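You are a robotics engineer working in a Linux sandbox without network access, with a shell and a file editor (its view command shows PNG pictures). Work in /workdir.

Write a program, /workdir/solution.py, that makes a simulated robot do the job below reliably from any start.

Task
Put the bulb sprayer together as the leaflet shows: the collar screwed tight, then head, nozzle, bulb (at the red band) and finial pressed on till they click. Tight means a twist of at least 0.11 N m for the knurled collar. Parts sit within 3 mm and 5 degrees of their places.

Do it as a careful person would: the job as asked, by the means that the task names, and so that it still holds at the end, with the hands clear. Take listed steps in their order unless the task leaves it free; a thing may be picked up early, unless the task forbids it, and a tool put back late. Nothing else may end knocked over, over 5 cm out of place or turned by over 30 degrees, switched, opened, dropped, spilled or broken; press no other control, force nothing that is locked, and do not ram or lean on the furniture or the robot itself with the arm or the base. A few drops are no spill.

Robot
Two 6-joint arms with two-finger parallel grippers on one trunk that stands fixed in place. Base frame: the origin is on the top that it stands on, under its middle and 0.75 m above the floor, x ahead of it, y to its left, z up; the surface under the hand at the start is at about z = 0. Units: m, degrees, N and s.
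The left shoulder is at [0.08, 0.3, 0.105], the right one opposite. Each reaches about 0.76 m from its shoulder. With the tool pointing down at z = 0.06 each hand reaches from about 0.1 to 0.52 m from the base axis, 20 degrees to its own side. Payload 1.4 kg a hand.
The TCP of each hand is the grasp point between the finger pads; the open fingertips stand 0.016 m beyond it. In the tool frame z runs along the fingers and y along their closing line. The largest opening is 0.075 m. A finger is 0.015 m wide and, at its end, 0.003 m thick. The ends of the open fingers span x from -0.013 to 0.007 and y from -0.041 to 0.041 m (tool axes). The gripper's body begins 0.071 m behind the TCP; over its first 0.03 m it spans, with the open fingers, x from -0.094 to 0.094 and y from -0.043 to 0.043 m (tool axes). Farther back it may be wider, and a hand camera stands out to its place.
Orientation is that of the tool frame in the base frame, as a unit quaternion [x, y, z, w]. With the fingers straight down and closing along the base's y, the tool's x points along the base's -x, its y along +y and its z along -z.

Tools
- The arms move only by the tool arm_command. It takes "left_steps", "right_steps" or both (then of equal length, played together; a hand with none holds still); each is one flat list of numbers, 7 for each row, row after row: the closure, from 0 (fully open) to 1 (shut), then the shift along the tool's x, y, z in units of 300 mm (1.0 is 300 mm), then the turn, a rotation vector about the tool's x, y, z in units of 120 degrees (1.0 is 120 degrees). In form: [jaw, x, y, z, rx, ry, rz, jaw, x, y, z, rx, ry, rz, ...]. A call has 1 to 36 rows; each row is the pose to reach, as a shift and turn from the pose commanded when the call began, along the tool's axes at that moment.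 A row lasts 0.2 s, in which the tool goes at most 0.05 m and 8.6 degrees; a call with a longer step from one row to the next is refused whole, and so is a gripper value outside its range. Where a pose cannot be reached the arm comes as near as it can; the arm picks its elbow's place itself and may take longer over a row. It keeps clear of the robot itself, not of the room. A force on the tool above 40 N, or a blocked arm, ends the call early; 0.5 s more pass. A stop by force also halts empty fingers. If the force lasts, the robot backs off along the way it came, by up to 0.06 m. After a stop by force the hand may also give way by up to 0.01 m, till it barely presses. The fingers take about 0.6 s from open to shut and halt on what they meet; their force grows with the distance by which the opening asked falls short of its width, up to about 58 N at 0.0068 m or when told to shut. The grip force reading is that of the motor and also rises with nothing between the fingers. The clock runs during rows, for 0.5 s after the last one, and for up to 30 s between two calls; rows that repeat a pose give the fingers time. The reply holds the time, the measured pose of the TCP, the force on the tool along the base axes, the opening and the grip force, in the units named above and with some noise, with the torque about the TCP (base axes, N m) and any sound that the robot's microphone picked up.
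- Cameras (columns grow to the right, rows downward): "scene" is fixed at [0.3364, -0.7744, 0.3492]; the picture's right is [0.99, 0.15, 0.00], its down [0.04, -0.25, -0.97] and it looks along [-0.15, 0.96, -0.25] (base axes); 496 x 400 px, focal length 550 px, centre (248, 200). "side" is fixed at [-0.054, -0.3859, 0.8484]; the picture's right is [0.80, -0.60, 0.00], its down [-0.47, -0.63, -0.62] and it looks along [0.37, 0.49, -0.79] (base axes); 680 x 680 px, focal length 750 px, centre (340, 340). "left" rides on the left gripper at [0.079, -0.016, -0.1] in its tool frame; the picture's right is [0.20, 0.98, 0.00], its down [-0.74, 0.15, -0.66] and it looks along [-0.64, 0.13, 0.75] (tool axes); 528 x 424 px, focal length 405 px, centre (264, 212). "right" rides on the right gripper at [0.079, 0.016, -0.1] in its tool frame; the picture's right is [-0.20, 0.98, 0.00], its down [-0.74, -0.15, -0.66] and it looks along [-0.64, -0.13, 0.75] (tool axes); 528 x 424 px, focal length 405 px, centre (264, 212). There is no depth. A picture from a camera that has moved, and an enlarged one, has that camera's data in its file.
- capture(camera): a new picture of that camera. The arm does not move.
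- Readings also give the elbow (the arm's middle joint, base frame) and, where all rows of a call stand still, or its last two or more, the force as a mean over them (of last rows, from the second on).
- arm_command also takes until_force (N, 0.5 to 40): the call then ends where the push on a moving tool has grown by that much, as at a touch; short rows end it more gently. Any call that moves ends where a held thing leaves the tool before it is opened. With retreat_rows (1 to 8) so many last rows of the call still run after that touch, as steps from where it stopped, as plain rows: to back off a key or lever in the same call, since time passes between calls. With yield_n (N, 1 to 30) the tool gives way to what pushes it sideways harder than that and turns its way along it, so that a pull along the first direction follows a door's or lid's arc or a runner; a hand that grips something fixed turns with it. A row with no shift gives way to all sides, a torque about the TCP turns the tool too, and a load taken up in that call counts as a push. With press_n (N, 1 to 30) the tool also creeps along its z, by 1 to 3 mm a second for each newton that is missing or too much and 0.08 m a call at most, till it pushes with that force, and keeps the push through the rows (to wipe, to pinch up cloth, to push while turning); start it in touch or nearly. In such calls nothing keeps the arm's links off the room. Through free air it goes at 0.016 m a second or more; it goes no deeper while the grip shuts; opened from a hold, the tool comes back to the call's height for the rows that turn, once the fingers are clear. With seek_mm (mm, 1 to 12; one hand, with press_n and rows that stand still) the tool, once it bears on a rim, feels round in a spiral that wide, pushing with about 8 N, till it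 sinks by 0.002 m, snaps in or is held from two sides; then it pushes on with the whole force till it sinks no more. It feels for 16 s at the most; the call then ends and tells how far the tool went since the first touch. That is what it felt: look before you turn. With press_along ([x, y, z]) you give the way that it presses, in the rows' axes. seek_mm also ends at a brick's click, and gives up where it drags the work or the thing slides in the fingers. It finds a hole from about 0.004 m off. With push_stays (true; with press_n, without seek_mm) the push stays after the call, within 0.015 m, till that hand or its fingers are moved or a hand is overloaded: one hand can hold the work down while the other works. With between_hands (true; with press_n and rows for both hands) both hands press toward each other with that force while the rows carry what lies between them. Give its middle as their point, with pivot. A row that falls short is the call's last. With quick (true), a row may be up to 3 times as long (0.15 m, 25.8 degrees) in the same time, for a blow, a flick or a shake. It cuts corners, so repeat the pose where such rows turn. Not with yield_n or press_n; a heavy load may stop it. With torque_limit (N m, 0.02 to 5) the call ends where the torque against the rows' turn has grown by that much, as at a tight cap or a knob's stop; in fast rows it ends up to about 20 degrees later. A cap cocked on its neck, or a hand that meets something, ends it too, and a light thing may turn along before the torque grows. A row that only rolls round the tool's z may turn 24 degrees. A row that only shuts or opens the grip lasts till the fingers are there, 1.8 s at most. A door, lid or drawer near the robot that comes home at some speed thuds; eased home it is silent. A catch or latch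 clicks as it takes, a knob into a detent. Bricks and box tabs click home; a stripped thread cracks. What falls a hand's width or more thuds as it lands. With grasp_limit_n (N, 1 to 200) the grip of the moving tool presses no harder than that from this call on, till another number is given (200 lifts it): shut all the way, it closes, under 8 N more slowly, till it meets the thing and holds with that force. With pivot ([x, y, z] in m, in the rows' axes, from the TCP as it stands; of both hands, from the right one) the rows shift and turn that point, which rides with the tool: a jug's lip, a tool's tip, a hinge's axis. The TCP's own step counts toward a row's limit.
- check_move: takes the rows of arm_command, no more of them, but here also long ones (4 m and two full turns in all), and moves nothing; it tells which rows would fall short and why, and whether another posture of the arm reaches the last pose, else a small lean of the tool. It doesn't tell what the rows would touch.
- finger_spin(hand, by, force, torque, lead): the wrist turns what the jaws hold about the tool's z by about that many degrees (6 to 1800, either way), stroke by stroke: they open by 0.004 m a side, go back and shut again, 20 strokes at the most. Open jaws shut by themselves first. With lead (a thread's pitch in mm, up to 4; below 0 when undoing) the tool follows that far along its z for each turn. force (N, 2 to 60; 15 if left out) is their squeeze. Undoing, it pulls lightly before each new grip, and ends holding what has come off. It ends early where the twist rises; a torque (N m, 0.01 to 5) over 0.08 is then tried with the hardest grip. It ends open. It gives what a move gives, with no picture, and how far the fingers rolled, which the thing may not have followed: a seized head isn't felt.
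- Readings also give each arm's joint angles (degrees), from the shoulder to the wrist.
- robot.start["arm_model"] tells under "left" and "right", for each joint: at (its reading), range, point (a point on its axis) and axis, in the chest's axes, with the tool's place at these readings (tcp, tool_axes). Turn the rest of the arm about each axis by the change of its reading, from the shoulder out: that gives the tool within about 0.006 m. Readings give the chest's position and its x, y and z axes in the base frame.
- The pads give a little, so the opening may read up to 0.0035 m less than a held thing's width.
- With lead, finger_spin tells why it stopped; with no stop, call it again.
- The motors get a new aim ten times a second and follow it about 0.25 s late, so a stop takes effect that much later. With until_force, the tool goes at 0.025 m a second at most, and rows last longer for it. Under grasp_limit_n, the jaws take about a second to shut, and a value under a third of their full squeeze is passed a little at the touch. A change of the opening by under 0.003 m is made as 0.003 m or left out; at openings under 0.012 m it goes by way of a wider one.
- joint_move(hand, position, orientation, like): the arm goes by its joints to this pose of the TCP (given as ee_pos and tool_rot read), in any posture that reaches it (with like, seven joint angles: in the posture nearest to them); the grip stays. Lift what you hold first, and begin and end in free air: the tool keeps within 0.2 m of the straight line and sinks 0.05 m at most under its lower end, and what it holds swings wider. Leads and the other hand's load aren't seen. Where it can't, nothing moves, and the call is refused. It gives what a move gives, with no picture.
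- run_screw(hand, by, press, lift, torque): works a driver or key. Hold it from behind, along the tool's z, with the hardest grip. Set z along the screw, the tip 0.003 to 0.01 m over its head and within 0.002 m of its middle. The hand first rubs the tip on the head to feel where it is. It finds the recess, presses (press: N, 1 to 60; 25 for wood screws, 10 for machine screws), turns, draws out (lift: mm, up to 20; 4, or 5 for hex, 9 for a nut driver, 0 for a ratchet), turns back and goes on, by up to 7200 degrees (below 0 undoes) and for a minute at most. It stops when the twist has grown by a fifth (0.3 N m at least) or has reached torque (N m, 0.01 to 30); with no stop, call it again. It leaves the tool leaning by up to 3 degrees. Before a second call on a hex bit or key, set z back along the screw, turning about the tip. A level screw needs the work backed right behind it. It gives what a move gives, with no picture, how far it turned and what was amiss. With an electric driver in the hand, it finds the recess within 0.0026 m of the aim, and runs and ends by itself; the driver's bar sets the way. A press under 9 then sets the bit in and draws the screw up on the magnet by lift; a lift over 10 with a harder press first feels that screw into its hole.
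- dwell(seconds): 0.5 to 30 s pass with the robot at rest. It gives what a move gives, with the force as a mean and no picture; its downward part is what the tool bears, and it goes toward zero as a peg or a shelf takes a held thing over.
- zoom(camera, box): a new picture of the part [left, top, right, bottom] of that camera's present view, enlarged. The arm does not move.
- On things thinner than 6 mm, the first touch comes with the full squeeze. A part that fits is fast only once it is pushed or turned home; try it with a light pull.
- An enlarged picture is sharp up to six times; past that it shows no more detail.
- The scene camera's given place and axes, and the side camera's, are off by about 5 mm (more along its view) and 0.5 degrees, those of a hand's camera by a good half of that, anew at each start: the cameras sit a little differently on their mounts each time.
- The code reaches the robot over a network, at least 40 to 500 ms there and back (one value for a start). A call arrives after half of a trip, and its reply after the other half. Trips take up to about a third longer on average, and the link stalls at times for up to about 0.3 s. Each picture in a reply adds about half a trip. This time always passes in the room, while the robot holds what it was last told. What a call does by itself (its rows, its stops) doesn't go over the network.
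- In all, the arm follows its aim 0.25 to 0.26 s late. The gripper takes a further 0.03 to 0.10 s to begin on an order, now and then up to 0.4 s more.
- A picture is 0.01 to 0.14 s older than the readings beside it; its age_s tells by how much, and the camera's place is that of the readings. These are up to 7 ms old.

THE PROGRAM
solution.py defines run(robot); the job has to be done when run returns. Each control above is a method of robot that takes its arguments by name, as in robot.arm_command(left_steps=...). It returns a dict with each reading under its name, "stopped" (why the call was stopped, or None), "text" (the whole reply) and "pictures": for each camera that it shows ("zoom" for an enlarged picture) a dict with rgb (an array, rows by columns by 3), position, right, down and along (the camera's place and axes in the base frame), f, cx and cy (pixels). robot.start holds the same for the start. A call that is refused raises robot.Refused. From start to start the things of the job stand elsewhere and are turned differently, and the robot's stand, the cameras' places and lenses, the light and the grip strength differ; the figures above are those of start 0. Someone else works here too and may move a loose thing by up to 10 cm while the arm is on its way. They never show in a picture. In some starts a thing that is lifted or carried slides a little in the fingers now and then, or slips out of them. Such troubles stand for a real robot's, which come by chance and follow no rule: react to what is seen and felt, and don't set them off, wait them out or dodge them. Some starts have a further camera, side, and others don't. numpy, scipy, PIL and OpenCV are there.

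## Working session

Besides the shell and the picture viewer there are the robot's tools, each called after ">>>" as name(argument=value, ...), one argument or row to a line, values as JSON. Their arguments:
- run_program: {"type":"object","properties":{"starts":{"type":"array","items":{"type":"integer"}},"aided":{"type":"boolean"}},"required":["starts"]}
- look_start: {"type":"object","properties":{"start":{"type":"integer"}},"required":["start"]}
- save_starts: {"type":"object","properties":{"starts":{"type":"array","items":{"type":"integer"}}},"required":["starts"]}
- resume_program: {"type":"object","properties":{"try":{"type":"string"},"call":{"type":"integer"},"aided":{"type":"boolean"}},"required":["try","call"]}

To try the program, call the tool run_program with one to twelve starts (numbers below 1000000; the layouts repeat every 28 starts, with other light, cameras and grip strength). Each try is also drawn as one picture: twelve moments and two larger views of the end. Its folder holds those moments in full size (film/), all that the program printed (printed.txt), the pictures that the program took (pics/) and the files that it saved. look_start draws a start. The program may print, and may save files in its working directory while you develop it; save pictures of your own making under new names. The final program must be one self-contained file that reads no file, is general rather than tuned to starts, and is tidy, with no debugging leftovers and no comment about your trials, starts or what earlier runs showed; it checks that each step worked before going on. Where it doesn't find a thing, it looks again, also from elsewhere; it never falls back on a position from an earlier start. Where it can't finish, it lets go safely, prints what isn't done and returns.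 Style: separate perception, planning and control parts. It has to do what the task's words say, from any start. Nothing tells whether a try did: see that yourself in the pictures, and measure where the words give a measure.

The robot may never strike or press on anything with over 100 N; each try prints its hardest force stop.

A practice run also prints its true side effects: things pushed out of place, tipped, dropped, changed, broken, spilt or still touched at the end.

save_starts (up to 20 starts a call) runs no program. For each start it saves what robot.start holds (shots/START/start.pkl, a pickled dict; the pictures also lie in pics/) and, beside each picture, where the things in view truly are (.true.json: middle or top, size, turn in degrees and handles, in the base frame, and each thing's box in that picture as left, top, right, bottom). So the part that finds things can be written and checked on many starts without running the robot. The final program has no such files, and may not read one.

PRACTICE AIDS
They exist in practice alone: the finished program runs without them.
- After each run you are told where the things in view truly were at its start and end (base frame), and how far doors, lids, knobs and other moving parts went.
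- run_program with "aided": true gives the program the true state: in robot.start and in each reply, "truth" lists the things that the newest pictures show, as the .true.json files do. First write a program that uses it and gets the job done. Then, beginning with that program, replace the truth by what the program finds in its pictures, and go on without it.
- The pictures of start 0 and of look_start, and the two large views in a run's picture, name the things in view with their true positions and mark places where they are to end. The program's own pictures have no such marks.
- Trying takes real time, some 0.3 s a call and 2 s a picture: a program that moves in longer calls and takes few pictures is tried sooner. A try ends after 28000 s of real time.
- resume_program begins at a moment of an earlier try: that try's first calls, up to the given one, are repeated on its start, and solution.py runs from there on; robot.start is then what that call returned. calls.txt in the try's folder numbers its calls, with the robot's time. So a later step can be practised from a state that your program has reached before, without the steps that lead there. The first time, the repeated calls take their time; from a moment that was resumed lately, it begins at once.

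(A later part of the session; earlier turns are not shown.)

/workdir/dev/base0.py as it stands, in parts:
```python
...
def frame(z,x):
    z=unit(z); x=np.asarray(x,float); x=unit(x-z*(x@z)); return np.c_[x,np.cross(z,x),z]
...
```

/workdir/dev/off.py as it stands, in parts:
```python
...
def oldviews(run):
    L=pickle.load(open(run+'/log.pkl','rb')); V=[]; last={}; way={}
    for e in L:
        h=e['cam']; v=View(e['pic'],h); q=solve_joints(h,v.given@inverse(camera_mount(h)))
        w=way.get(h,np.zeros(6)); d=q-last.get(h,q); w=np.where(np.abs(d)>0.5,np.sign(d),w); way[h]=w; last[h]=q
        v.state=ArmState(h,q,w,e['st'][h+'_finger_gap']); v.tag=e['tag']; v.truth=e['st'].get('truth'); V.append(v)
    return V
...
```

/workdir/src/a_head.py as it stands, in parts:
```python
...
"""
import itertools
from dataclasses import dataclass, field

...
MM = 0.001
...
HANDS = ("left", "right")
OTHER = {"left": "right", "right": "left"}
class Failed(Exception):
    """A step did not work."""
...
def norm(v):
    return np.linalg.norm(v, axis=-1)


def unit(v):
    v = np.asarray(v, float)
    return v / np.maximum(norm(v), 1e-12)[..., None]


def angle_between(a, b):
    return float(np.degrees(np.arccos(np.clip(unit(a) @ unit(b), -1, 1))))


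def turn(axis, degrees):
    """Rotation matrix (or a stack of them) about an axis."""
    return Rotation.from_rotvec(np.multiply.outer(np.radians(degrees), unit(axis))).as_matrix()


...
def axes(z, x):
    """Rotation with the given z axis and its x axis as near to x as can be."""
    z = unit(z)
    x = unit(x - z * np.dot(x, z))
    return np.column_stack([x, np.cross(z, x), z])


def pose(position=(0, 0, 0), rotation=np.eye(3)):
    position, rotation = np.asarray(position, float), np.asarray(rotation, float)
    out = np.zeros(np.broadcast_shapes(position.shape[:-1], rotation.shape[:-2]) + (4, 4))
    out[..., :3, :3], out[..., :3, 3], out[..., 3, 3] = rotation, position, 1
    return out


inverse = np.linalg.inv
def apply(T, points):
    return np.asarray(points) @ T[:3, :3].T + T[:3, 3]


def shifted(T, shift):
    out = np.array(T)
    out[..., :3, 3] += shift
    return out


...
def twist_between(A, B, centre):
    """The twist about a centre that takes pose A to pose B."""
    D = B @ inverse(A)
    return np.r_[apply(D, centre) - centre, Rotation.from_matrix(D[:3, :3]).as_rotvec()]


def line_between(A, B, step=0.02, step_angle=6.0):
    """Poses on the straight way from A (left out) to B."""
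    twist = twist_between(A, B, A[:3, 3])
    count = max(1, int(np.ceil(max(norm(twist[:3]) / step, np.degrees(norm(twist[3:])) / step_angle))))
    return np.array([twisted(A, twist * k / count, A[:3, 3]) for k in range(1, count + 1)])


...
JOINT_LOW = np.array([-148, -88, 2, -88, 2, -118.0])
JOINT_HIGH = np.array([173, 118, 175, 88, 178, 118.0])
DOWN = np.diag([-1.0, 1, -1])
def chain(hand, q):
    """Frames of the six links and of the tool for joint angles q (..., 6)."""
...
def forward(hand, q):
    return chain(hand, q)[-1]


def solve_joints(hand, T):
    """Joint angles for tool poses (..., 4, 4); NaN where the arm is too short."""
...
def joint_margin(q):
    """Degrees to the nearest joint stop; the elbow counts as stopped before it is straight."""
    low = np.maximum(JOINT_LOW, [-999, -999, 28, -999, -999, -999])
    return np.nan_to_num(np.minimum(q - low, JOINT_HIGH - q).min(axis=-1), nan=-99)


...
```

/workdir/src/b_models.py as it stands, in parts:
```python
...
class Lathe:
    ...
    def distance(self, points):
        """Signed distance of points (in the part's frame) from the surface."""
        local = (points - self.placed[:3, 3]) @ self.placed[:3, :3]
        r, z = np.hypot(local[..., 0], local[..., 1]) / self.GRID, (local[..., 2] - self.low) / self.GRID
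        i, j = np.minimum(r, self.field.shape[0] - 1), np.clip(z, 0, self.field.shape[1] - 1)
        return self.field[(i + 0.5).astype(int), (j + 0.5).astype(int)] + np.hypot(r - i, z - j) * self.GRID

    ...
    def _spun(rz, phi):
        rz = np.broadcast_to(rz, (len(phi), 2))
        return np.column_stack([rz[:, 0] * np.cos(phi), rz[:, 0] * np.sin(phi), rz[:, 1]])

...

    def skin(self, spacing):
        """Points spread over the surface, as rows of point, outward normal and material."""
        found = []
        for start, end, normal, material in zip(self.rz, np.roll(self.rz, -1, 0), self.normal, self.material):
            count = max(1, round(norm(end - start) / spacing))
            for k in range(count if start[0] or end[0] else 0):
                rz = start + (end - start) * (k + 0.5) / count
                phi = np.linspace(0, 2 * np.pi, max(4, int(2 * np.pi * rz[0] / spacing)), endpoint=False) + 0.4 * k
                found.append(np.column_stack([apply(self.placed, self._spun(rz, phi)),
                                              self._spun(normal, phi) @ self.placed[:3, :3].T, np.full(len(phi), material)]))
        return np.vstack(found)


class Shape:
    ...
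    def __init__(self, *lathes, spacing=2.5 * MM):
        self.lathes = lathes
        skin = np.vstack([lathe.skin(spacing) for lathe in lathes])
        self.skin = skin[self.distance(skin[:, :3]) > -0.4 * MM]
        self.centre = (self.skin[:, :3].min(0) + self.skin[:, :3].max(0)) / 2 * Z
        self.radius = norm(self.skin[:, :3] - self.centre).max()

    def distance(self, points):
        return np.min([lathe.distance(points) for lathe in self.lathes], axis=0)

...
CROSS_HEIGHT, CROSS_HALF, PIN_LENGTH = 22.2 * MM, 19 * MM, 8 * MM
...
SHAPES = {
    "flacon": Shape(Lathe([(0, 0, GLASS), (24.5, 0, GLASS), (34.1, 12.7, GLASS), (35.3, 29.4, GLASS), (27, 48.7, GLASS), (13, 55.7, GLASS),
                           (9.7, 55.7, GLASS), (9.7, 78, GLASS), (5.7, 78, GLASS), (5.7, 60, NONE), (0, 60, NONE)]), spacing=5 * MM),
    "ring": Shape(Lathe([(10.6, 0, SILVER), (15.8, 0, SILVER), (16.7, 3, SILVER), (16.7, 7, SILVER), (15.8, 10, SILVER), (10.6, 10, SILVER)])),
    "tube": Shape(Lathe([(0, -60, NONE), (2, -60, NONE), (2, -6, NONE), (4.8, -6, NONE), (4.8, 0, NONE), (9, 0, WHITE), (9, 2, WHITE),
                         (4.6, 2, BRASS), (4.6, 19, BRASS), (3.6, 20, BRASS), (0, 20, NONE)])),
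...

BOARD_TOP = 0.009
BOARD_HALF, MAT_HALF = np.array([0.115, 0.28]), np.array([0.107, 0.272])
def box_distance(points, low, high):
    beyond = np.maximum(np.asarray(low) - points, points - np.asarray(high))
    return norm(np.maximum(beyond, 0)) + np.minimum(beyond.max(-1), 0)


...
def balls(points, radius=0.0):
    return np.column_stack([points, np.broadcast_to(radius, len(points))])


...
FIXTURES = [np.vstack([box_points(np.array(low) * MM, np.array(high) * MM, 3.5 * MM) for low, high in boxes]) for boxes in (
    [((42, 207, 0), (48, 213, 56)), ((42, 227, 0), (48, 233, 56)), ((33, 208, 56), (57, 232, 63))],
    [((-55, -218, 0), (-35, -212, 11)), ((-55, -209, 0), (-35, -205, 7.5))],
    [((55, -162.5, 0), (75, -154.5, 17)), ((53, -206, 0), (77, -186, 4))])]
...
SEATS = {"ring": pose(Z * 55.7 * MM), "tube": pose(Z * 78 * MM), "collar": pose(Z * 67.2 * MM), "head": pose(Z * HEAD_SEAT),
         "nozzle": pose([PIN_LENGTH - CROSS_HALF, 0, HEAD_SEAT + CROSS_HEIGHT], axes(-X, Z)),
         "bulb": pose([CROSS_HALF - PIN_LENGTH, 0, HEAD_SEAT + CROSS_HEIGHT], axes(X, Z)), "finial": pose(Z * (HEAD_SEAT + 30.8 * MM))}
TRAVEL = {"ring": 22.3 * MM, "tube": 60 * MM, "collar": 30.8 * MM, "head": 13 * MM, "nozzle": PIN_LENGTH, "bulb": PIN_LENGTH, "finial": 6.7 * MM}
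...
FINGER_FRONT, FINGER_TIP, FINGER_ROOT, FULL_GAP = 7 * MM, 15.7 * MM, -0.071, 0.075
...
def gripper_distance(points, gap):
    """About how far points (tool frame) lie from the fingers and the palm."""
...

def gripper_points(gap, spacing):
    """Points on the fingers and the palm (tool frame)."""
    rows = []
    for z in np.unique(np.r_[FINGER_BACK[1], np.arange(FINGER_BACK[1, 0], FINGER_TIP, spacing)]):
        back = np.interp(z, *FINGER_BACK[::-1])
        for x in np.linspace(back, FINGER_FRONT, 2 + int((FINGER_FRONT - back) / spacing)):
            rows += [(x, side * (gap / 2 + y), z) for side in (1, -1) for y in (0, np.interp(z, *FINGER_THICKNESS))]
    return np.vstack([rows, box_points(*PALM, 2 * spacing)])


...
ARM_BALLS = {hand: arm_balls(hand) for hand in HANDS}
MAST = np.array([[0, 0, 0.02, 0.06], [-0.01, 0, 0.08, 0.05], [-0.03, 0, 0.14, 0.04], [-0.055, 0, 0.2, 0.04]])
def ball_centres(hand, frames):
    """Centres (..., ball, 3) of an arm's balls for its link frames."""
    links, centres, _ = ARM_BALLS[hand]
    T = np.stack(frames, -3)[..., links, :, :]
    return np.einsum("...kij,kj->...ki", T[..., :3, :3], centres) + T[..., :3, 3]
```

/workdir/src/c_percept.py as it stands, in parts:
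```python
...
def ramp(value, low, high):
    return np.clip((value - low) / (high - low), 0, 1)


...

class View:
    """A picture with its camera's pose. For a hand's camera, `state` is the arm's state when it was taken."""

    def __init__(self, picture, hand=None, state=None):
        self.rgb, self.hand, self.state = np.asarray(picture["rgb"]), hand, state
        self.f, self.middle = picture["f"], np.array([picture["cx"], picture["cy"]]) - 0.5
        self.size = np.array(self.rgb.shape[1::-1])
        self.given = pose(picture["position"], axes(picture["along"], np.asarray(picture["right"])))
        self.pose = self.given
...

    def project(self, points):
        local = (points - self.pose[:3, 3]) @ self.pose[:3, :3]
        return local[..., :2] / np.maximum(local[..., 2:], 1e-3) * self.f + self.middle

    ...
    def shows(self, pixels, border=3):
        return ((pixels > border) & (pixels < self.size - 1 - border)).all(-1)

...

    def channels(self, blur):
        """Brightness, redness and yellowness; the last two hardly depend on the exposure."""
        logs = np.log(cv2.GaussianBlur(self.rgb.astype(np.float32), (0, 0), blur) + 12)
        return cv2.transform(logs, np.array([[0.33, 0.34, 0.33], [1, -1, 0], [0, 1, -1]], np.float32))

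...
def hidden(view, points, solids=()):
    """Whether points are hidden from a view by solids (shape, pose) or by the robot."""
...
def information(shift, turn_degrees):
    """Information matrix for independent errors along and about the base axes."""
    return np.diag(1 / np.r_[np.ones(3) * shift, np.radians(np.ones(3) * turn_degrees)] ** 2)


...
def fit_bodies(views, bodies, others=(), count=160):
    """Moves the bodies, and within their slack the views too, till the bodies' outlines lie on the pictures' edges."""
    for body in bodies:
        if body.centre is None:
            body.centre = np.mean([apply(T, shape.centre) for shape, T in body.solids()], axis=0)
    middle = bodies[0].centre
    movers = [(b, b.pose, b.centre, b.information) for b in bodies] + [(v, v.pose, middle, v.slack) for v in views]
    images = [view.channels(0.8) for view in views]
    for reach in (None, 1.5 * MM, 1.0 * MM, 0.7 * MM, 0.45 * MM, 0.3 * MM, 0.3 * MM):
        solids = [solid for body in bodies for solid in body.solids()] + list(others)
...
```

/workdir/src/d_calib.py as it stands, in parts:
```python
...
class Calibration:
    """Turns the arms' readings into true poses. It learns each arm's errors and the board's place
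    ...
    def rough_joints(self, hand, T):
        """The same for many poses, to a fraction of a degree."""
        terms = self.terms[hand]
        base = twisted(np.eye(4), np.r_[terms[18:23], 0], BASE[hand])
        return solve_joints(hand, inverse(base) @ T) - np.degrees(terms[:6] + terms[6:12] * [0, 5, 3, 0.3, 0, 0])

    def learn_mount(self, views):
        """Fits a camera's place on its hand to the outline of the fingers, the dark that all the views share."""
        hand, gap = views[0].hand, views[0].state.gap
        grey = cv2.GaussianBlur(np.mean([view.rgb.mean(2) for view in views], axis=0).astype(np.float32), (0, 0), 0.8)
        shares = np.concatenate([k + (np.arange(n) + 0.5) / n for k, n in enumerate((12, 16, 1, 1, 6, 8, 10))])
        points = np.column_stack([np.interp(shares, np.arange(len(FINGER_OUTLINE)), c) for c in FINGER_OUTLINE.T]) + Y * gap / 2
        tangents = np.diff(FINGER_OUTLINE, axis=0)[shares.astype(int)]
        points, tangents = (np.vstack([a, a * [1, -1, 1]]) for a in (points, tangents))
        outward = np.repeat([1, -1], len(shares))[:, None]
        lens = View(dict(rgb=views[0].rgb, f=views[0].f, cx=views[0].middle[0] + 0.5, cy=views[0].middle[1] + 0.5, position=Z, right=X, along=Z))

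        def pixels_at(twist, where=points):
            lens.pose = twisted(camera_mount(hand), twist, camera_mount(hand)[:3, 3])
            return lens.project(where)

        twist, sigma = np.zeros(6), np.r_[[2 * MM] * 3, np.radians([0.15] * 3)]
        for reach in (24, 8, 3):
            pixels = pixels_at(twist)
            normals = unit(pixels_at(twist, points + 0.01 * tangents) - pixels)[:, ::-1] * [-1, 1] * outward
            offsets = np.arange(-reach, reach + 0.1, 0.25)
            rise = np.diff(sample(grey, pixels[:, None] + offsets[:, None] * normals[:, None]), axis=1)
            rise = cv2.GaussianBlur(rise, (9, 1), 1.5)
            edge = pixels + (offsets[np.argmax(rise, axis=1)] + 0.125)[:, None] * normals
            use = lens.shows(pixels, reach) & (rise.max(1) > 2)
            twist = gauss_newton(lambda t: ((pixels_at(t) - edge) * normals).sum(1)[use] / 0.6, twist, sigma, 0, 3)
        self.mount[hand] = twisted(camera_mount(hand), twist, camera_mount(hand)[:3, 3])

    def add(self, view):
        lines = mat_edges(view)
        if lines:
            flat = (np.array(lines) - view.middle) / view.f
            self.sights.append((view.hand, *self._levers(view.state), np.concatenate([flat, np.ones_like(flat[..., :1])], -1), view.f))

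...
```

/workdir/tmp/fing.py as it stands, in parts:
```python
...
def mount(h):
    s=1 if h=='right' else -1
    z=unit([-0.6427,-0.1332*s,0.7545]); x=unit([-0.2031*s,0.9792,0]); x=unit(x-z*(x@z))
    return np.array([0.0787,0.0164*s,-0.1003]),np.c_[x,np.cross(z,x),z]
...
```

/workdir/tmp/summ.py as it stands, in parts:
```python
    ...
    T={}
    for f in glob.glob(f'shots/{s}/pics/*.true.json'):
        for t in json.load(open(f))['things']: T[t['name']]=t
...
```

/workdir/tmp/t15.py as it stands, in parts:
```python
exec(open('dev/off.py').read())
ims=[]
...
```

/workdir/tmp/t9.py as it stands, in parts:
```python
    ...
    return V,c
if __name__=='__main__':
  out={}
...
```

```bash
cd /workdir && python3 - <<'E'
s=open('src/c_percept.py').read()
a=s.index("class View:"); b=s.index("    def project(")
s=s[:a]+'''class Eye:
    """A pinhole camera, with the grippers (pose, gap) and the arms' balls that may stand in its way."""

    def __init__(self, picture, where):
        self.pose, self.f = where, picture["f"]
        self.middle, self.size = np.array([picture["cx"], picture["cy"]]) - 0.5, np.array(picture["rgb"].shape[1::-1])
        self.grippers, self.balls = [], np.zeros((0, 4))

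'''+s[b:]
s=s.replace('''    def channels(self, blur):''','''
class View(Eye):
    """A picture from a hand's camera, with the arm's state when it was taken and how far its pose may be off."""

    def __init__(self, picture, where, state):
        super().__init__(picture, where)
        self.rgb, self.state = np.asarray(picture["rgb"]), state
        self.slack = information(1.5 * MM, 0.3)
        self.cast = np.zeros(2)
        self._materials = None

    def channels(self, blur):''')
open('src/c_percept.py','w').write(s)
s=open('src/d_calib.py').read()
s=s.replace("views[0].hand, views[0].state.gap","views[0].state.hand, views[0].state.gap").replace("(view.hand, *","(view.state.hand, *")
s=s.replace('''lens = View(dict(rgb=views[0].rgb, f=views[0].f, cx=views[0].middle[0] + 0.5, cy=views[0].middle[1] + 0.5, position=Z, right=X, along=Z))''','lens = copy.copy(views[0])')
open('src/d_calib.py','w').write(s)
s=open('src/a_head.py').read()
s=s.replace("import itertools\n","import copy\nimport functools\nimport itertools\n")
open('src/a_head.py','w').write(s)
s=open('src/b_models.py').read()
s=s.replace("def gripper_points(gap","@functools.lru_cache(maxsize=64)\ndef gripper_points(gap")
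s=s.replace('''BOARD_TOP = 0.009''','''# How far each part's axis leans when it rests on a flat top, the likeliest way first.
REST_TILTS = {"flacon": (0,), "ring": (0, 90), "tube": (83.5, 104), "collar": (0, 180, 90), "head": (101, 0), "nozzle": (90,),
              "bulb": (72, 90), "finial": (99, 81, 108, 0, 180)}


def resting(name, place, tilt, yaw, spin=0):
    """Pose of a part with its middle over a place on the top that bears it."""
    shape, R = SHAPES[name], turn(Z, yaw) @ turn(X, tilt) @ turn(Z, spin)
    return pose(place - R @ shape.centre * [1, 1, 0] - Z * (shape.hull @ R[2]).min(), R)


BOARD_TOP = 0.009''')
s=s.replace('''        self.centre = (self.skin[:, :3].min(0) + self.skin[:, :3].max(0)) / 2 * Z
        self.radius = norm(self.skin[:, :3] - self.centre).max()
''','''        self.hull = np.vstack([lathe.rims() for lathe in lathes])
        self.centre = (self.hull.min(0) + self.hull.max(0)) / 2 * Z
        self.radius = norm(self.hull - self.centre).max()
''')
s=s.replace('''    def skin(self, spacing):''','''    def rims(self):
        """Points round each corner of the outline."""
        return apply(self.placed, np.vstack([self._spun(rz, np.radians(np.arange(0, 360, 22.5))) for rz in self.rz if rz[0]]))

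    def skin(self, spacing):''')
open('src/b_models.py','w').write(s)
s=open('dev/off.py').read()
s=s.replace("v=View(e['pic'],h); q=","p=e['pic']; G=pose(p['position'],axes(p['along'],np.asarray(p['right']))); v=View(p,G,None); v.given=G; v.hand=h; q=")
open('dev/off.py','w').write(s)
E
cat > src/f_plan.py <<'E'


# ======================================================================================
# Planning
# ======================================================================================

class Scene:
    """Where things are believed to be. The flacon carries the parts that are on it."""

    def __init__(self):
        self.board = None
        self.poses = {}
        self.fitted = []
        self.held = {}
        self.hands = {}

    def members(self, name):
        return [(SHAPES[name], np.eye(4))] + [(SHAPES[part], SEATS[part]) for part in self.fitted if name == "flacon"]

    def solids(self, skip=()):
        return [(shape, T @ place) for name, T in self.poses.items() if name not in skip for shape, place in self.members(name)]

    def load(self, hand):
        """The solids that a hand carries, in its tool frame."""
        name, T = self.held.get(hand, (None, None))
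        return [(shape, T @ place) for shape, place in self.members(name)] if name else []

    def holder(self, name):
        return next((hand for hand, (held, _) in self.held.items() if held == name), None)

    def seat(self, name):
        return self.poses["flacon"] @ SEATS[name]

    def block(self, eye, hand, tool):
        """Tells a hand's camera what of the robot may stand in its way."""
        eye.grippers = [(tool, self.hands[hand][1]), self.hands[OTHER[hand]]]
        eye.balls = np.vstack([covering_balls(hand, tool)[ARM_BALLS[hand][0] < 4], covering_balls(OTHER[hand], self.hands[OTHER[hand]][0]), MAST])
        return eye


def covering_balls(hand, tool):
    return balls(ball_centres(hand, chain(hand, np.nan_to_num(solve_joints(hand, tool)))), ARM_BALLS[hand][2])


class Room:
    """What one arm has to keep clear of. `other` is the other hand's pose and gap, if it counts."""

    NEAR = 0.035
    EASEL_FOOT, EASEL_LEAN = 0.012, 26.0
    UNSEEN_BOARD = pose([0.25, 0, BOARD_TOP])

    def __init__(self, scene, hand, other=None, skip=(), floor=0.0):
        self.hand, self.floor = hand, floor
        self.board = self.UNSEEN_BOARD if scene.board is None else scene.board
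        carried = [scene.held[hand][0]] if hand in scene.held else []
        groups = [balls(apply(T, shape.skin[:, :3])) for shape, T in scene.solids([*skip, *carried])]
        groups += [balls(apply(self.board, points)) for points in FIXTURES] + [MAST]
        if other is not None:
            groups += [covering_balls(OTHER[hand], other[0]), balls(apply(other[0], gripper_points(round(other[1], 3), 6 * MM)), 2 * MM)]
        middles = [group[:, :3].mean(0) for group in groups]
        self.groups = [(balls([c], (norm(group[:, :3] - c) + group[:, 3]).max()), group) for c, group in zip(middles, groups)]

    def ground(self, points):
        """Distance of points from the table, the board and the leaflet's easel behind it."""
        local = (points - self.board[:3, 3]) @ self.board[:3, :3]
        lean = np.radians(self.EASEL_LEAN)
        easel = (BOARD_HALF[0] + self.EASEL_FOOT - local[..., 0]) * np.cos(lean) + points[..., 2] * np.sin(lean)
        return np.minimum(np.minimum(points[..., 2] - self.floor, easel), box_distance(local, [*-BOARD_HALF, -1], [*BOARD_HALF, 0]))

    def clearance(self, tools, gap, load=()):
        """For each tool pose, how near the arm and its load come to anything."""
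        tools = np.reshape(tools, (-1, 4, 4))
        links, _, radii = ARM_BALLS[self.hand]
        centres = ball_centres(self.hand, chain(self.hand, np.nan_to_num(solve_joints(self.hand, tools))))
        outline = np.vstack([gripper_points(round(gap, 3), 0.04)] + [apply(T, shape.hull) for shape, T in load])
        least = np.minimum(self.ground(outline @ tools[:, :3, :3].transpose(0, 2, 1) + tools[:, None, :3, 3]).min(1),
                           (self.ground(centres) + self.floor - radii)[:, links > 0].min(1))

        def from_hand(rows, points):
            local = (points - tools[rows, None, :3, 3]) @ tools[rows, :3, :3]
            return np.min([gripper_distance(local, gap)] + [shape.distance((local - T[:3, 3]) @ T[:3, :3]) for shape, T in load], axis=0)

        def from_arm(rows, things):
            apart = cdist(centres[rows].reshape(-1, 3), things[:, :3]).reshape(-1, len(radii), len(things))
            return (np.minimum((apart - radii[:, None]).min(1), from_hand(rows, things[:, :3])) - things[:, 3]).min(1)

        every, own = np.arange(len(tools)), links < 3
        least = np.minimum(least, (from_hand(every, centres[:, own]) - radii[own]).min(1))
        least = np.minimum(least, (norm(centres[:, own] - centres[:, -1:]) - radii[own] - radii[-1]).min(1))
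        for bound, things in self.groups:
            rows = every[from_arm(every, bound) < np.minimum(least, self.NEAR)]
            if len(rows):
                least[rows] = np.minimum(least[rows], from_arm(rows, things))
        return np.minimum(least, self.NEAR)


@dataclass
class Grip:
    """A place to pinch a part: its height along the part's axis, the width there and the angles (about the
    axis) at which the jaws may close. `leans` are the least, best and most angles between the tool and the
    axis with which the part can be put on; above 0 the camera is on the side of the part's top."""
    height: float
    width: float
    leans: tuple = ()
    spins: tuple = tuple(range(0, 360, 15))


GRIPS = {"flacon": [Grip(72 * MM, 19.4 * MM), Grip(76 * MM, 27.4 * MM)],
         "ring": [Grip(6 * MM, 33 * MM, (-30, 0, 30))],
         "tube": [Grip(12 * MM, 9.2 * MM, (-40, 0, 40))],
         "collar": [Grip(9 * MM, 27.4 * MM, (0, 0, 0))],
         "head": [Grip(CROSS_HEIGHT, 2 * CROSS_HALF, (-80, 55, 80), (90, 270))],
         "nozzle": [Grip(20 * MM, 13 * MM, (-115, -90, -65))],
         "bulb": [Grip(20 * MM, 12.4 * MM, (65, 90, 115))],
         "finial": [Grip(13.2 * MM, 17 * MM, (-80, 55, 80))]}
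PAD_DEPTHS = np.array([4, 8, 10.5, 13.2]) * MM
JAW_ROOM, STANDOFF, HOVER = 6 * MM, 0.04, 8 * MM


class Grasps:
    """All the ways to hold a thing, as tool poses in its frame. Ways of one kind differ only by a turn about its axis."""

    def __init__(self, grips, members):
        skin = np.vstack([apply(T, shape.hull) for shape, T in members])
        self.tools, self.kind, self.width, self.cost, self.final = [], [], [], [], []
        for k, (grip, lean, depth) in enumerate(itertools.product(grips, np.arange(-175, 181, 5), PAD_DEPTHS)):
            R = turn(Z, grip.spins) @ turn(Y, lean) @ DOWN
            tools = pose(Z * grip.height - R[:, :, 2] * depth, R)
            tools = tools[gripper_distance((skin - tools[:, None, :3, 3]) @ R, grip.width + 1.5 * MM).min(1) > 0]
            final = bool(grip.leans) and grip.leans[0] <= lean <= grip.leans[2]
            off_best = min(abs(lean - grip.leans[1]), abs(lean + grip.leans[1]) + 15) if final else 0
            for values, value in ((self.kind, k), (self.width, grip.width), (self.final, final),
                                  (self.cost, off_best / 25 + (depth / PAD_DEPTHS[-1]) ** 2 + grips.index(grip))):
                values += [value] * len(tools)
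            self.tools += list(tools)
        self.tools, self.kind, self.width, self.cost, self.final = map(np.array, (self.tools, self.kind, self.width, self.cost, self.final))

    def by_kind(self, costs):
        """For each way, the least cost among the ways of its kind."""
        least = np.full(self.kind.max() + 1, np.inf)
        np.minimum.at(least, self.kind, costs)
        return least[self.kind]


@dataclass
class Pick:
    """A hand, its pose in the part's frame and the width between its jaws; and where to lay the part, if it can't go on from that grasp."""
    hand: str
    grasp: np.ndarray
    width: float
    lay: np.ndarray = None


class Planner:
    """Chooses grasps, viewpoints and routes. It works with true poses and moves nothing."""

    def __init__(self, scene, calibration, lenses):
        self.scene, self.calibration, self.lenses = scene, calibration, lenses
        self.random = np.random.default_rng(1)
        self._grasps = {}

    def margin(self, hand, tools):
        return joint_margin(self.calibration.rough_joints(hand, tools))

    def room(self, hand, **options):
        return Room(self.scene, hand, self.scene.hands[OTHER[hand]], **options)

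    # ---- routes

    def _within_reach(self, hand, tools):
        """The poses, bent where need be to keep off the joints' stops."""
        read = self.calibration.rough_joints(hand, tools)
        return forward(hand, np.nan_to_num(solve_joints(hand, tools) - read + np.clip(read, JOINT_LOW + 3, JOINT_HIGH - 3)))

    @staticmethod
    def _sweep(hand, A, B):
        """Poses from A (left out) to B on the straight way for the joints."""
        a, b = solve_joints(hand, A), solve_joints(hand, B)
        rough = forward(hand, np.linspace(a, b, 13))
        steps = [twist_between(P, Q, P[:3, 3]) for P, Q in zip(rough, rough[1:])]
        count = int(12 * max(max(norm(step[:3]) / 0.025, np.degrees(norm(step[3:])) / 7) for step in steps)) + 1
        return forward(hand, np.linspace(a, b, count + 1)[1:])

    def route(self, hand, goal, gap, floor=0.0, margin=0.012):
        """Tool poses that lead clear of everything from where a hand is to a goal; None if there is no such way."""
        room, load, start = self.room(hand, floor=floor), self.scene.load(hand), self.scene.hands[hand][0]
        ends = room.clearance([start, goal], gap, load)
        if ends[1] < min(0, ends[0]):
            return None

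        def exits(T, clear):
            found, back = [T[None]], -T[:3, 2]
            for shift in (0.03 * Z, 0.06 * Z, 0.11 * Z, 0.035 * back, 0.07 * back, -0.05 * X):
                line = line_between(T, shifted(T, shift), 0.015)
                if np.isfinite(solve_joints(hand, line)).all():
                    line = self._within_reach(hand, line)
                    if room.clearance(line, gap, load).min() > min(clear, 3 * MM) - 0.5 * MM:
                        found.append(np.vstack([T[None], line]))
            return found

        def clear(line):
            wanted = [c - 0.5 * MM + 0.3 * norm(line[:, :3, 3] - T[:3, 3]) for c, T in zip(ends, (start, goal))]
            return (room.clearance(line, gap, load) > np.minimum(np.minimum(*wanted), margin)).all()

        outs, ins = exits(start, ends[0]), exits(goal, ends[1])
        pairs = sorted(itertools.product(outs, ins), key=lambda pair: len(pair[0]) + len(pair[1]))
        for out, back in pairs:
            middle = self._sweep(hand, out[-1], back[-1])
            if clear(middle):
                return np.vstack([out[1:], out[1:][-1:], middle, back[::-1]])
        between = np.mean([solve_joints(hand, T) for T in (start, goal)], axis=0)
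        vias = forward(hand, between + self.random.normal(size=(300, 6)) * np.linspace(5, 40, 300)[:, None] * [1, 0.6, 0.6, 1, 1, 1])
        vias = vias[self.margin(hand, vias) > 5]
        for via in vias[room.clearance(vias, gap, load) > 2 * margin][:25]:
            first = next((np.vstack([out[1:], out[1:][-1:], line]) for out in outs if clear(line := self._sweep(hand, out[-1], via))), None)
            for back in ins if first is not None else ():
                if clear(line := self._sweep(hand, via, back[-1])):
                    return np.vstack([first, via[None], line, back[::-1]])
        return None

    @staticmethod
    def parking(hand):
        return forward(hand, np.array([-5, -25, 105, 55, 90, 0.0]))

    # ---- viewpoints

    def _lookouts(self, hand, targets, distances, elevations):
        """Random tool poses within reach from which a hand's camera has each target in its picture."""
        draw = functools.partial(self.random.uniform, size=len(targets))
        R = turn(Z, draw(0, 360)) @ turn(Y, 90 + draw(*elevations)) @ turn(Z, draw(0, 360))
        cameras = pose(targets - R[:, :, 2] * draw(*distances)[:, None], R @ turn(X, draw(-16, 8)) @ turn(Y, draw(-20, 20)))
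        tools = cameras @ inverse(self.calibration.mount[hand])
        return tools[self.margin(hand, tools) > 8]

    def eye(self, hand, tool):
        return self.scene.block(Eye(self.lenses[hand], tool @ self.calibration.mount[hand]), hand, tool)

    def shown(self, hand, tool, points, solids=()):
        """Which points a hand's camera would show."""
        eye = self.eye(hand, tool)
        seen = eye.shows(eye.project(points), 12)
        seen[seen] = ~hidden(eye, points[seen], solids)
        return seen

    def survey(self, hand, points, wanted, count, floor):
        """Viewpoints from which a hand sees most of the points; `wanted` weighs them and shrinks for those seen."""
        tools = self._lookouts(hand, points[self.random.choice(len(points), 4000, p=wanted / wanted.sum())], (0.2, 0.34), (45, 90))
        tools = tools[Room(self.scene, hand, (self.parking(OTHER[hand]), FULL_GAP), floor=floor).clearance(tools, FULL_GAP) > 0.025][:120]
        cameras = tools @ self.calibration.mount[hand]
        worth = np.array([self.shown(hand, tool, points) for tool in tools]) * ramp(cdist(cameras[:, :3, 3], points), 0.55, 0.3)
        chosen = []
        for _ in range(count):
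            best = np.argmax(worth @ wanted)
            chosen.append(tools[best])
            wanted *= 1 - 0.7 * worth[best]
            worth[best] = 0
        ordered = [self.scene.hands[hand][0]]
        while chosen:
            ordered.append(chosen.pop(np.argmin([np.abs(solve_joints(hand, T) - solve_joints(hand, ordered[-1])).max() for T in chosen])))
        return ordered[1:]

    def viewpoints(self, hand, points, solids, rate, others=(), floor=0.0, elevations=(10, 85)):
        """Tool poses from which a hand's camera shows the points, the best first. `rate` judges the direction of the
        view; `others` are poses that the other hand will take meanwhile."""
        middle = points.mean(0)
        tools = self._lookouts(hand, np.tile(middle, (5000, 1)), (0.15, 0.36), elevations)
        rays = middle - (tools @ self.calibration.mount[hand])[:, :3, 3]
        swing = np.abs(solve_joints(hand, tools) - solve_joints(hand, self.scene.hands[hand][0])).max(1)
        worth = rate(unit(rays)) * (1 - 0.6 * norm(rays) - swing / 1500)
        order = np.argsort(-worth)[:250]
        for other in others or [self.scene.hands[OTHER[hand]]]:
            order = order[Room(self.scene, hand, other, floor=floor).clearance(tools[order], FULL_GAP) > 0.022]
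            if not len(order):
                return []
        worth = [worth[k] * self.shown(hand, tools[k], points, solids).mean() for k in order[:30]]
        return [tools[order[k]] for k in np.argsort(worth)[::-1][:4] if worth[k] > 0]

    # ---- grasps

    def grasps(self, name):
        key = name, len(self.scene.members(name))
        if key not in self._grasps:
            self._grasps[key] = Grasps(GRIPS[name], self.scene.members(name))
        return self._grasps[key]

    def costs(self, room, tools, widths, way, use=True):
        """What it costs a hand to come to each tool pose from `way` off it, or to leave it so; infinite where it can't."""
        costs = np.full(len(tools), np.inf)
        rows = np.flatnonzero(np.broadcast_to(use, len(tools)))
        stops = np.array([shifted(tools[rows], way * share) for share in (0, 0.5, 1)])
        margins = self.margin(room.hand, stops.reshape(-1, 4, 4)).reshape(3, -1).min(0) if len(rows) else np.zeros(0)
        for width in np.unique(widths):
            pick = (margins > 3) & (np.broadcast_to(widths, len(tools))[rows] == width)
            clear = np.full(len(rows), room.NEAR)
            for stop, least in zip(stops, (0, 1 * MM, 3 * MM)):
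                if pick.any():
                    clear[pick] = np.minimum(clear[pick], room.clearance(stop[pick], width + 2 * JAW_ROOM) - least)
                    pick &= clear > 0
            costs[rows[pick]] = 2 * ramp(clear[pick], 2.5 * MM, 0) + ramp(clear[pick], 15 * MM, 0) + 2 * ramp(margins[pick], 15, 3) ** 2
        return costs

    def _at_rest(self, hand, name, T, use=True):
        """Cost of each way to take a resting part, or to lay it down so."""
        grasps = self.grasps(name)
        tools = T @ grasps.tools
        level, steep = np.abs(tools[:, 2, 1]), -tools[:, 2, 2]
        in_stand = name == "tube" and T[2, 2] > 0.9
        way = T[:3, 2] * (TRAVEL[name] + HOVER) if in_stand else Z * STANDOFF
        use = use & (level < 0.14 + (level[steep > 0.6].min() if (steep > 0.6).any() else 0)) & (steep > 0.55)
        return self.costs(Room(self.scene, hand, skip=[name]), tools, grasps.width, way, use) + 4 * level + 1 - steep

    def _on_seat(self, hand, name):
        """Cost of putting a part on with each way to hold it."""
        grasps, seat = self.grasps(name), self.scene.seat(name)
        room, way = Room(self.scene, hand, skip=[name]), seat[:3, 2] * (TRAVEL[name] + HOVER)
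        yaws = range(0, 180, 15) if name == "head" else [0]
        return grasps.by_kind(np.min([self.costs(room, seat @ pose(0 * Z, turn(Z, yaw)) @ grasps.tools, grasps.width, way, grasps.final) for yaw in yaws], axis=0))

    def free_spots(self, name, wish, count, needed):
        """Places on the mat for a part, near a wished-for one and clear of other things by about `needed`."""
        grid = np.stack(np.meshgrid(np.arange(-0.08, 0.041, 0.01), np.arange(-0.22, 0.221, 0.01), [0]), -1).reshape(-1, 3)
        spots = apply(self.scene.board, grid)
        things = np.vstack([apply(T, shape.hull) for shape, T in self.scene.solids([name])] + [apply(self.scene.board, p) for p in FIXTURES])
        free = (cdist(spots[:, :2], things[:, :2]) - 0.3 * things[:, 2]).min(1) - SHAPES[name].radius * 0.7
        cost, found = norm(spots[:, :2] - wish[:2]) + 2 * np.maximum(needed - free, 0) + (free < 0), []
        for _ in range(count):
            found.append(spots[np.argmin(cost)])
            cost += norm(spots - found[-1]) < 0.06
        return found

    def move(self, name, goals, hands=HANDS):
        """The best grasp with which one hand can shift a part to one of the goals."""
        grasps, best = self.grasps(name), (np.inf, None)
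        for hand in hands:
            takes = self._at_rest(hand, name, self.scene.poses[name]) + grasps.cost
            for extra, goal in goals:
                costs = takes + extra + self._at_rest(hand, name, goal, np.isfinite(takes))
                k = np.argmin(costs)
                if costs[k] < best[0]:
                    best = costs[k], Pick(hand, grasps.tools[k], grasps.width[k], goal)
        return best[1]

    def fetch(self, name):
        """The grasp with which to take a part: one that also puts it on, or else the first of a few that lay it down anew."""
        grasps, start = self.grasps(name), self.scene.poses[name]
        ahead = {hand: self._on_seat(hand, name) + grasps.cost for hand in HANDS}
        takes = {hand: self._at_rest(hand, name, start) for hand in HANDS}
        lays, rests, best = dict.fromkeys(HANDS, np.full(len(grasps.kind), -1)), None, (np.inf, None)
        for regrasps in range(4):
            for hand in HANDS:
                k = np.argmin(takes[hand] + ahead[hand])
                if takes[hand][k] + ahead[hand][k] < best[0]:
                    best = takes[hand][k] + ahead[hand][k], (hand, k, lays[hand][k])
            if best[0] < REGRASP_COST * (regrasps + 2):
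                break
            rests = rests or self._rests(name)
            onward = np.array([min((costs[hand] + ahead[hand]).min() for hand in HANDS) for _, costs in rests]) + REGRASP_COST
            for hand in HANDS:
                table = np.array([grasps.by_kind(costs[hand]) for _, costs in rests]) + onward[:, None] + grasps.cost
                lays[hand], ahead[hand] = np.where(table.min(0) < ahead[hand], table.argmin(0), lays[hand]), np.minimum(table.min(0), ahead[hand])
        if best[1] is None:
            raise Failed(f"no way to take the {name}")
        hand, k, lay = best[1]
        return Pick(hand, grasps.tools[k], grasps.width[k], rests[lay][0] if lay >= 0 else None)

    def _rests(self, name):
        """Poses in which a part could be laid on the mat, each with the cost of the ways to hold it there."""
        spots = [spot for side in (1, -1) for spot in self.free_spots(name, np.array([0.24, 0.1 * side]), 1, 0.03)]
        tilt = REST_TILTS[name][0]
        poses = [resting(name, spot, tilt, yaw) for spot in spots for yaw in (range(0, 360, 30) if tilt else [0])]
        if name in ("ring", "collar"):
            poses += [resting(name, spot, 90, yaw) for spot in spots for yaw in range(0, 360, 45)]
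        return [(T, {hand: self._at_rest(hand, name, T) for hand in HANDS}) for T in poses]


REGRASP_COST = 3.0
E
cat > tmp/p1.py <<'E'
exec(open('dev/off.py').read())
def truth(s):
    T={}
    for f in glob.glob(f'shots/{s}/pics/*.true.json'):
        for t in json.load(open(f))['things']: T[t['name'].split()[-1]]=t
    return T
LENS=pickle.load(open('shots/9/start.pkl','rb'))['pictures']
def world(s,seed=0):
    T=truth(s); sc=Scene(); rng=np.random.default_rng(s+100*seed); b=T['board']; sc.board=pose([*b['centre'][:2],BOARD_TOP],turn(Z,b['yaw']+90))
    B=sc.board
    sc.poses['tube']=B@pose(np.array([45,220,63])*MM); sc.poses['nozzle']=B@pose(np.array([-45,-228,14])*MM,axes(Y,Z)); sc.poses['bulb']=B@pose(np.array([65,-142.5,20])*MM,axes(-Y,Z))
    for n in ['flacon','ring','collar','head','finial']:
        if n not in T: continue
        R=turn(Z,rng.uniform(0,360))@turn(X,T[n]['tilt'] if n!='ring' else 0)
        P=pose(np.array(T[n]['centre'])-R@SHAPES[n].centre,R); g=Room(sc,'left').ground(apply(P,SHAPES[n].hull)).min()
        sc.poses[n]=shifted(P,-Z*g)
    for h in HANDS: sc.hands[h]=(Planner.parking(h),FULL_GAP)
    return sc,Planner(sc,Calibration(),LENS)
def desc(p,sc,n):
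    if p is None: return None
    lean=np.degrees(np.arctan2(p.grasp[2,0],-p.grasp[2,2])); T=sc.poses[n]@p.grasp
    return '%s lean %d tilt %d%s'%(p.hand[0],round(lean),angle_between(T[:3,2],-Z),'' if p.lay is None else ' LAY')
if __name__=='__main__':
  print(Planner.parking('left'))
  for s in range(0,28):
    sc,pl=world(s); out=[]; t0=time.time()
    spot=pl.free_spots('flacon',np.array([0.24,0.02]),1,0.02)[0]; F=sc.poses['flacon']
    p=pl.move('flacon',[(0,pose(spot,turn(Z,a)@F[:3,:3])) for a in (0,-45,45)]); out.append(desc(p,sc,'flacon')); sc.poses['flacon']=pose(spot,turn(Z,180))
    for n in SEATS:
        if n not in sc.poses: sc.fitted.append(n); continue
        for k in range(3):
            try: p=pl.fetch(n)
            except Failed as e: out.append(n+' FAIL'); break
            out.append(n[:2]+':'+desc(p,sc,n))
            if p.lay is None: break
            sc.poses[n]=p.lay
        del sc.poses[n]; sc.fitted.append(n)
    print(s,spot[:2].round(2),' | '.join(map(str,out)).replace('lean ','').replace(' tilt ','/'),'%.0fs'%(time.time()-t0),flush=True)
E
timeout 550 python3 tmp/p1.py
```

```text
[[-0.7044 -0.0872  0.7044  0.337 ]
 [-0.0616  0.9962  0.0616  0.3242]
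 [-0.7071  0.     -0.7071  0.2449]
 [ 0.      0.      0.      1.    ]]
0 [0.24 0.02] l -5/4 LAY | ri:l 0/0 | tu:l -15/14 | co:l 0/0 | he:r 75/25 | no:r -90/0 | bu:r 90/0 | fi:l 75/24 13s
1 [0.24 0.02] l -5/4 LAY | ri:l 0/0 | tu:l -15/14 | co:l 0/0 | he:r 75/25 | no:r -90/0 | bu:r 90/0 | fi:l -80/19 12s
2 [0.24 0.02] r -10/9 LAY | ri:l 0/0 | tu:l -15/14 | co:l 0/0 | he:r 75/25 | no:r -90/0 | bu:r 90/0 | fi:r 135/45 LAY | fi:l -80/19 19s
3 [0.24 0.02] r -15/14 LAY | ri:r 0/0 | tu:r -55/54 LAY | tu:r 35/48 | co:r -30/29 LAY | co:r 0/0 | head FAIL | no:r -90/0 | bu:r 90/0 | fi:r 60/39 17s
4 [0.24 0.02] l -15/14 LAY | ri:l 0/0 | tu:l -15/14 | co:l 0/0 | he:r 75/6 | no:r -90/0 | bu:r 90/0 | fi:l 100/0 LAY | fi:r 65/34 17s
5 [0.24 0.02] l -5/4 LAY | ri:l 0/0 | tu:l -15/14 | collar FAIL | he:l 105/3 LAY | he:r -70/31 | no:r -90/0 | bu:r 80/9 | fi:r 65/34 21s
6 [0.24 0.02] l -5/4 LAY | ri:l 0/0 | tu:l -15/14 | collar FAIL | he:l 80/4 | no:r -90/0 | bu:r 85/4 | fi:l -55/25 18s
7 [0.24 0.02] r -10/9 LAY | ri:l 0/0 | tu:l -15/14 | co:l 0/0 | he:r -80/21 | no:r -90/0 | bu:r 90/0 | fi:l -105/5 LAY | fi:r 65/34 18s
8 [0.24 0.02] l -10/9 LAY | ri:l 0/0 | tu:l -15/14 | co:l 0/0 | he:r 75/25 | no:r -90/0 | bu:r 90/0 | fi:r 65/34 13s
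9 [0.24 0.02] l -10/9 LAY | ri:l 0/0 | tu:l -15/14 | co:l 0/0 | he:r -65/36 | no:r -90/0 | bu:r 90/0 | fi:l 65/34 12s
10 [0.24 0.02] l -10/9 LAY | ri:r 5/4 | tu:l -15/14 | co:l 0/0 | he:r 80/21 | no:r -90/0 | bu:r 90/0 | fi:l 65/34 12s
11 [0.24 0.02] l -5/4 LAY | ri:l 0/0 | tu:l -15/14 | co:l 0/0 | he:r 75/50 | no:r -90/0 | bu:r 90/0 | fi:l -110/10 LAY | fi:r 65/34 18s
12 [0.24 0.02] l -5/4 LAY | ri:l 0/0 | tu:l -15/14 | co:l 0/0 | he:r 75/25 | no:r -90/0 | bu:r 90/0 | fi:l 100/0 LAY | fi:r 65/34 19s
13 [0.24 0.02] r -10/9 LAY | ri:l 0/0 | tu:l -15/14 | co:l 0/0 | he:r -80/21 | no:r -90/0 | bu:r 90/0 | fi:r 55/44 12s
14 [0.24 0.02] l -5/4 LAY | ri:l 0/0 | tu:l -15/14 | co:l 0/0 | he:r 75/25 | no:r -90/0 | bu:r 90/0 | fi:l 90/8 LAY | fi:r 65/34 18s
15 [0.24 0.02] l -5/4 LAY | ri:l 0/0 | tu:l -15/14 | co:l 0/0 | head FAIL | no:r -90/0 | bu:r 90/0 | fi:l 65/33 14s
16 [0.24 0.02] l -5/4 LAY | ri:l 5/4 | tu:l -15/14 | co:l 0/0 | he:l 100/0 LAY | he:l 75/25 | no:r -90/0 | bu:r 90/0 | finial FAIL 18s
17 [0.24 0.02] l -5/4 LAY | ri:l 0/0 | tu:l -15/14 | co:l 0/0 | he:l 75/25 | no:r -90/0 | bu:r 90/0 | fi:l -55/26 12s
18 [0.24 0.02] r -10/9 LAY | ri:l 0/0 | tu:l -15/14 | co:l 0/0 | he:r -70/30 | no:r -90/0 | bu:r 90/0 | fi:r 60/39 13s
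19 [0.24 0.02] r -10/9 LAY | ri:l 0/0 | tu:l -15/14 | co:l 0/0 | he:r 75/25 | no:r -90/0 | bu:r 90/0 | fi:l -80/19 13s
20 [0.24 0.02] l -10/9 LAY | ri:l 0/0 | tu:l -15/14 | co:l -40/39 LAY | co:l 0/0 | he:l 60/41 | no:r -90/0 | bu:r 90/0 | fi:l -65/34 17s
21 [0.24 0.02] r -10/9 LAY | ri:l 0/0 | tu:l -15/14 | co:l 0/0 | he:r 75/25 | no:r -90/0 | bu:r 90/0 | fi:l 105/5 LAY | fi:r 65/34 18s
22 [0.24 0.02] l -10/10 LAY | ri:r 0/0 | tu:l -15/14 | co:l 0/0 | he:l 115/14 LAY | he:l -65/36 | no:r -90/0 | bu:r 90/0 | fi:l -65/34 17s
23 [0.24 0.02] l -10/9 LAY | ri:l 0/0 | tu:l -15/14 | co:l 0/0 | he:r 75/25 | no:r -90/0 | bu:r 90/0 | finial FAIL 15s
24 [0.24 0.02] l -10/9 LAY | ri:l 0/0 | tu:l -15/14 | co:l 0/0 | he:l 60/43 | no:r -90/0 | bu:r 90/0 | fi:l 60/39 13s
25 [0.24 0.02] r -10/9 LAY | ri:l 0/0 | tu:l -15/14 | co:l 0/0 | he:l 105/3 LAY | he:l -65/36 | no:r -90/0 | bu:r 90/0 | fi:r 55/25 18s
26 [0.24 0.02] l -5/4 LAY | ri:l 0/0 | tu:l -15/14 | co:l 0/0 | he:l 75/25 | no:r -90/0 | bu:r 90/0 | fi:l 65/34 13s
27 [0.24 0.02] l -5/4 LAY | ri:l 0/0 | tu:l -15/14 | co:l 0/0 | he:l 75/25 | no:r -90/0 | bu:r 85/4 | fi:l 60/21 13s
```

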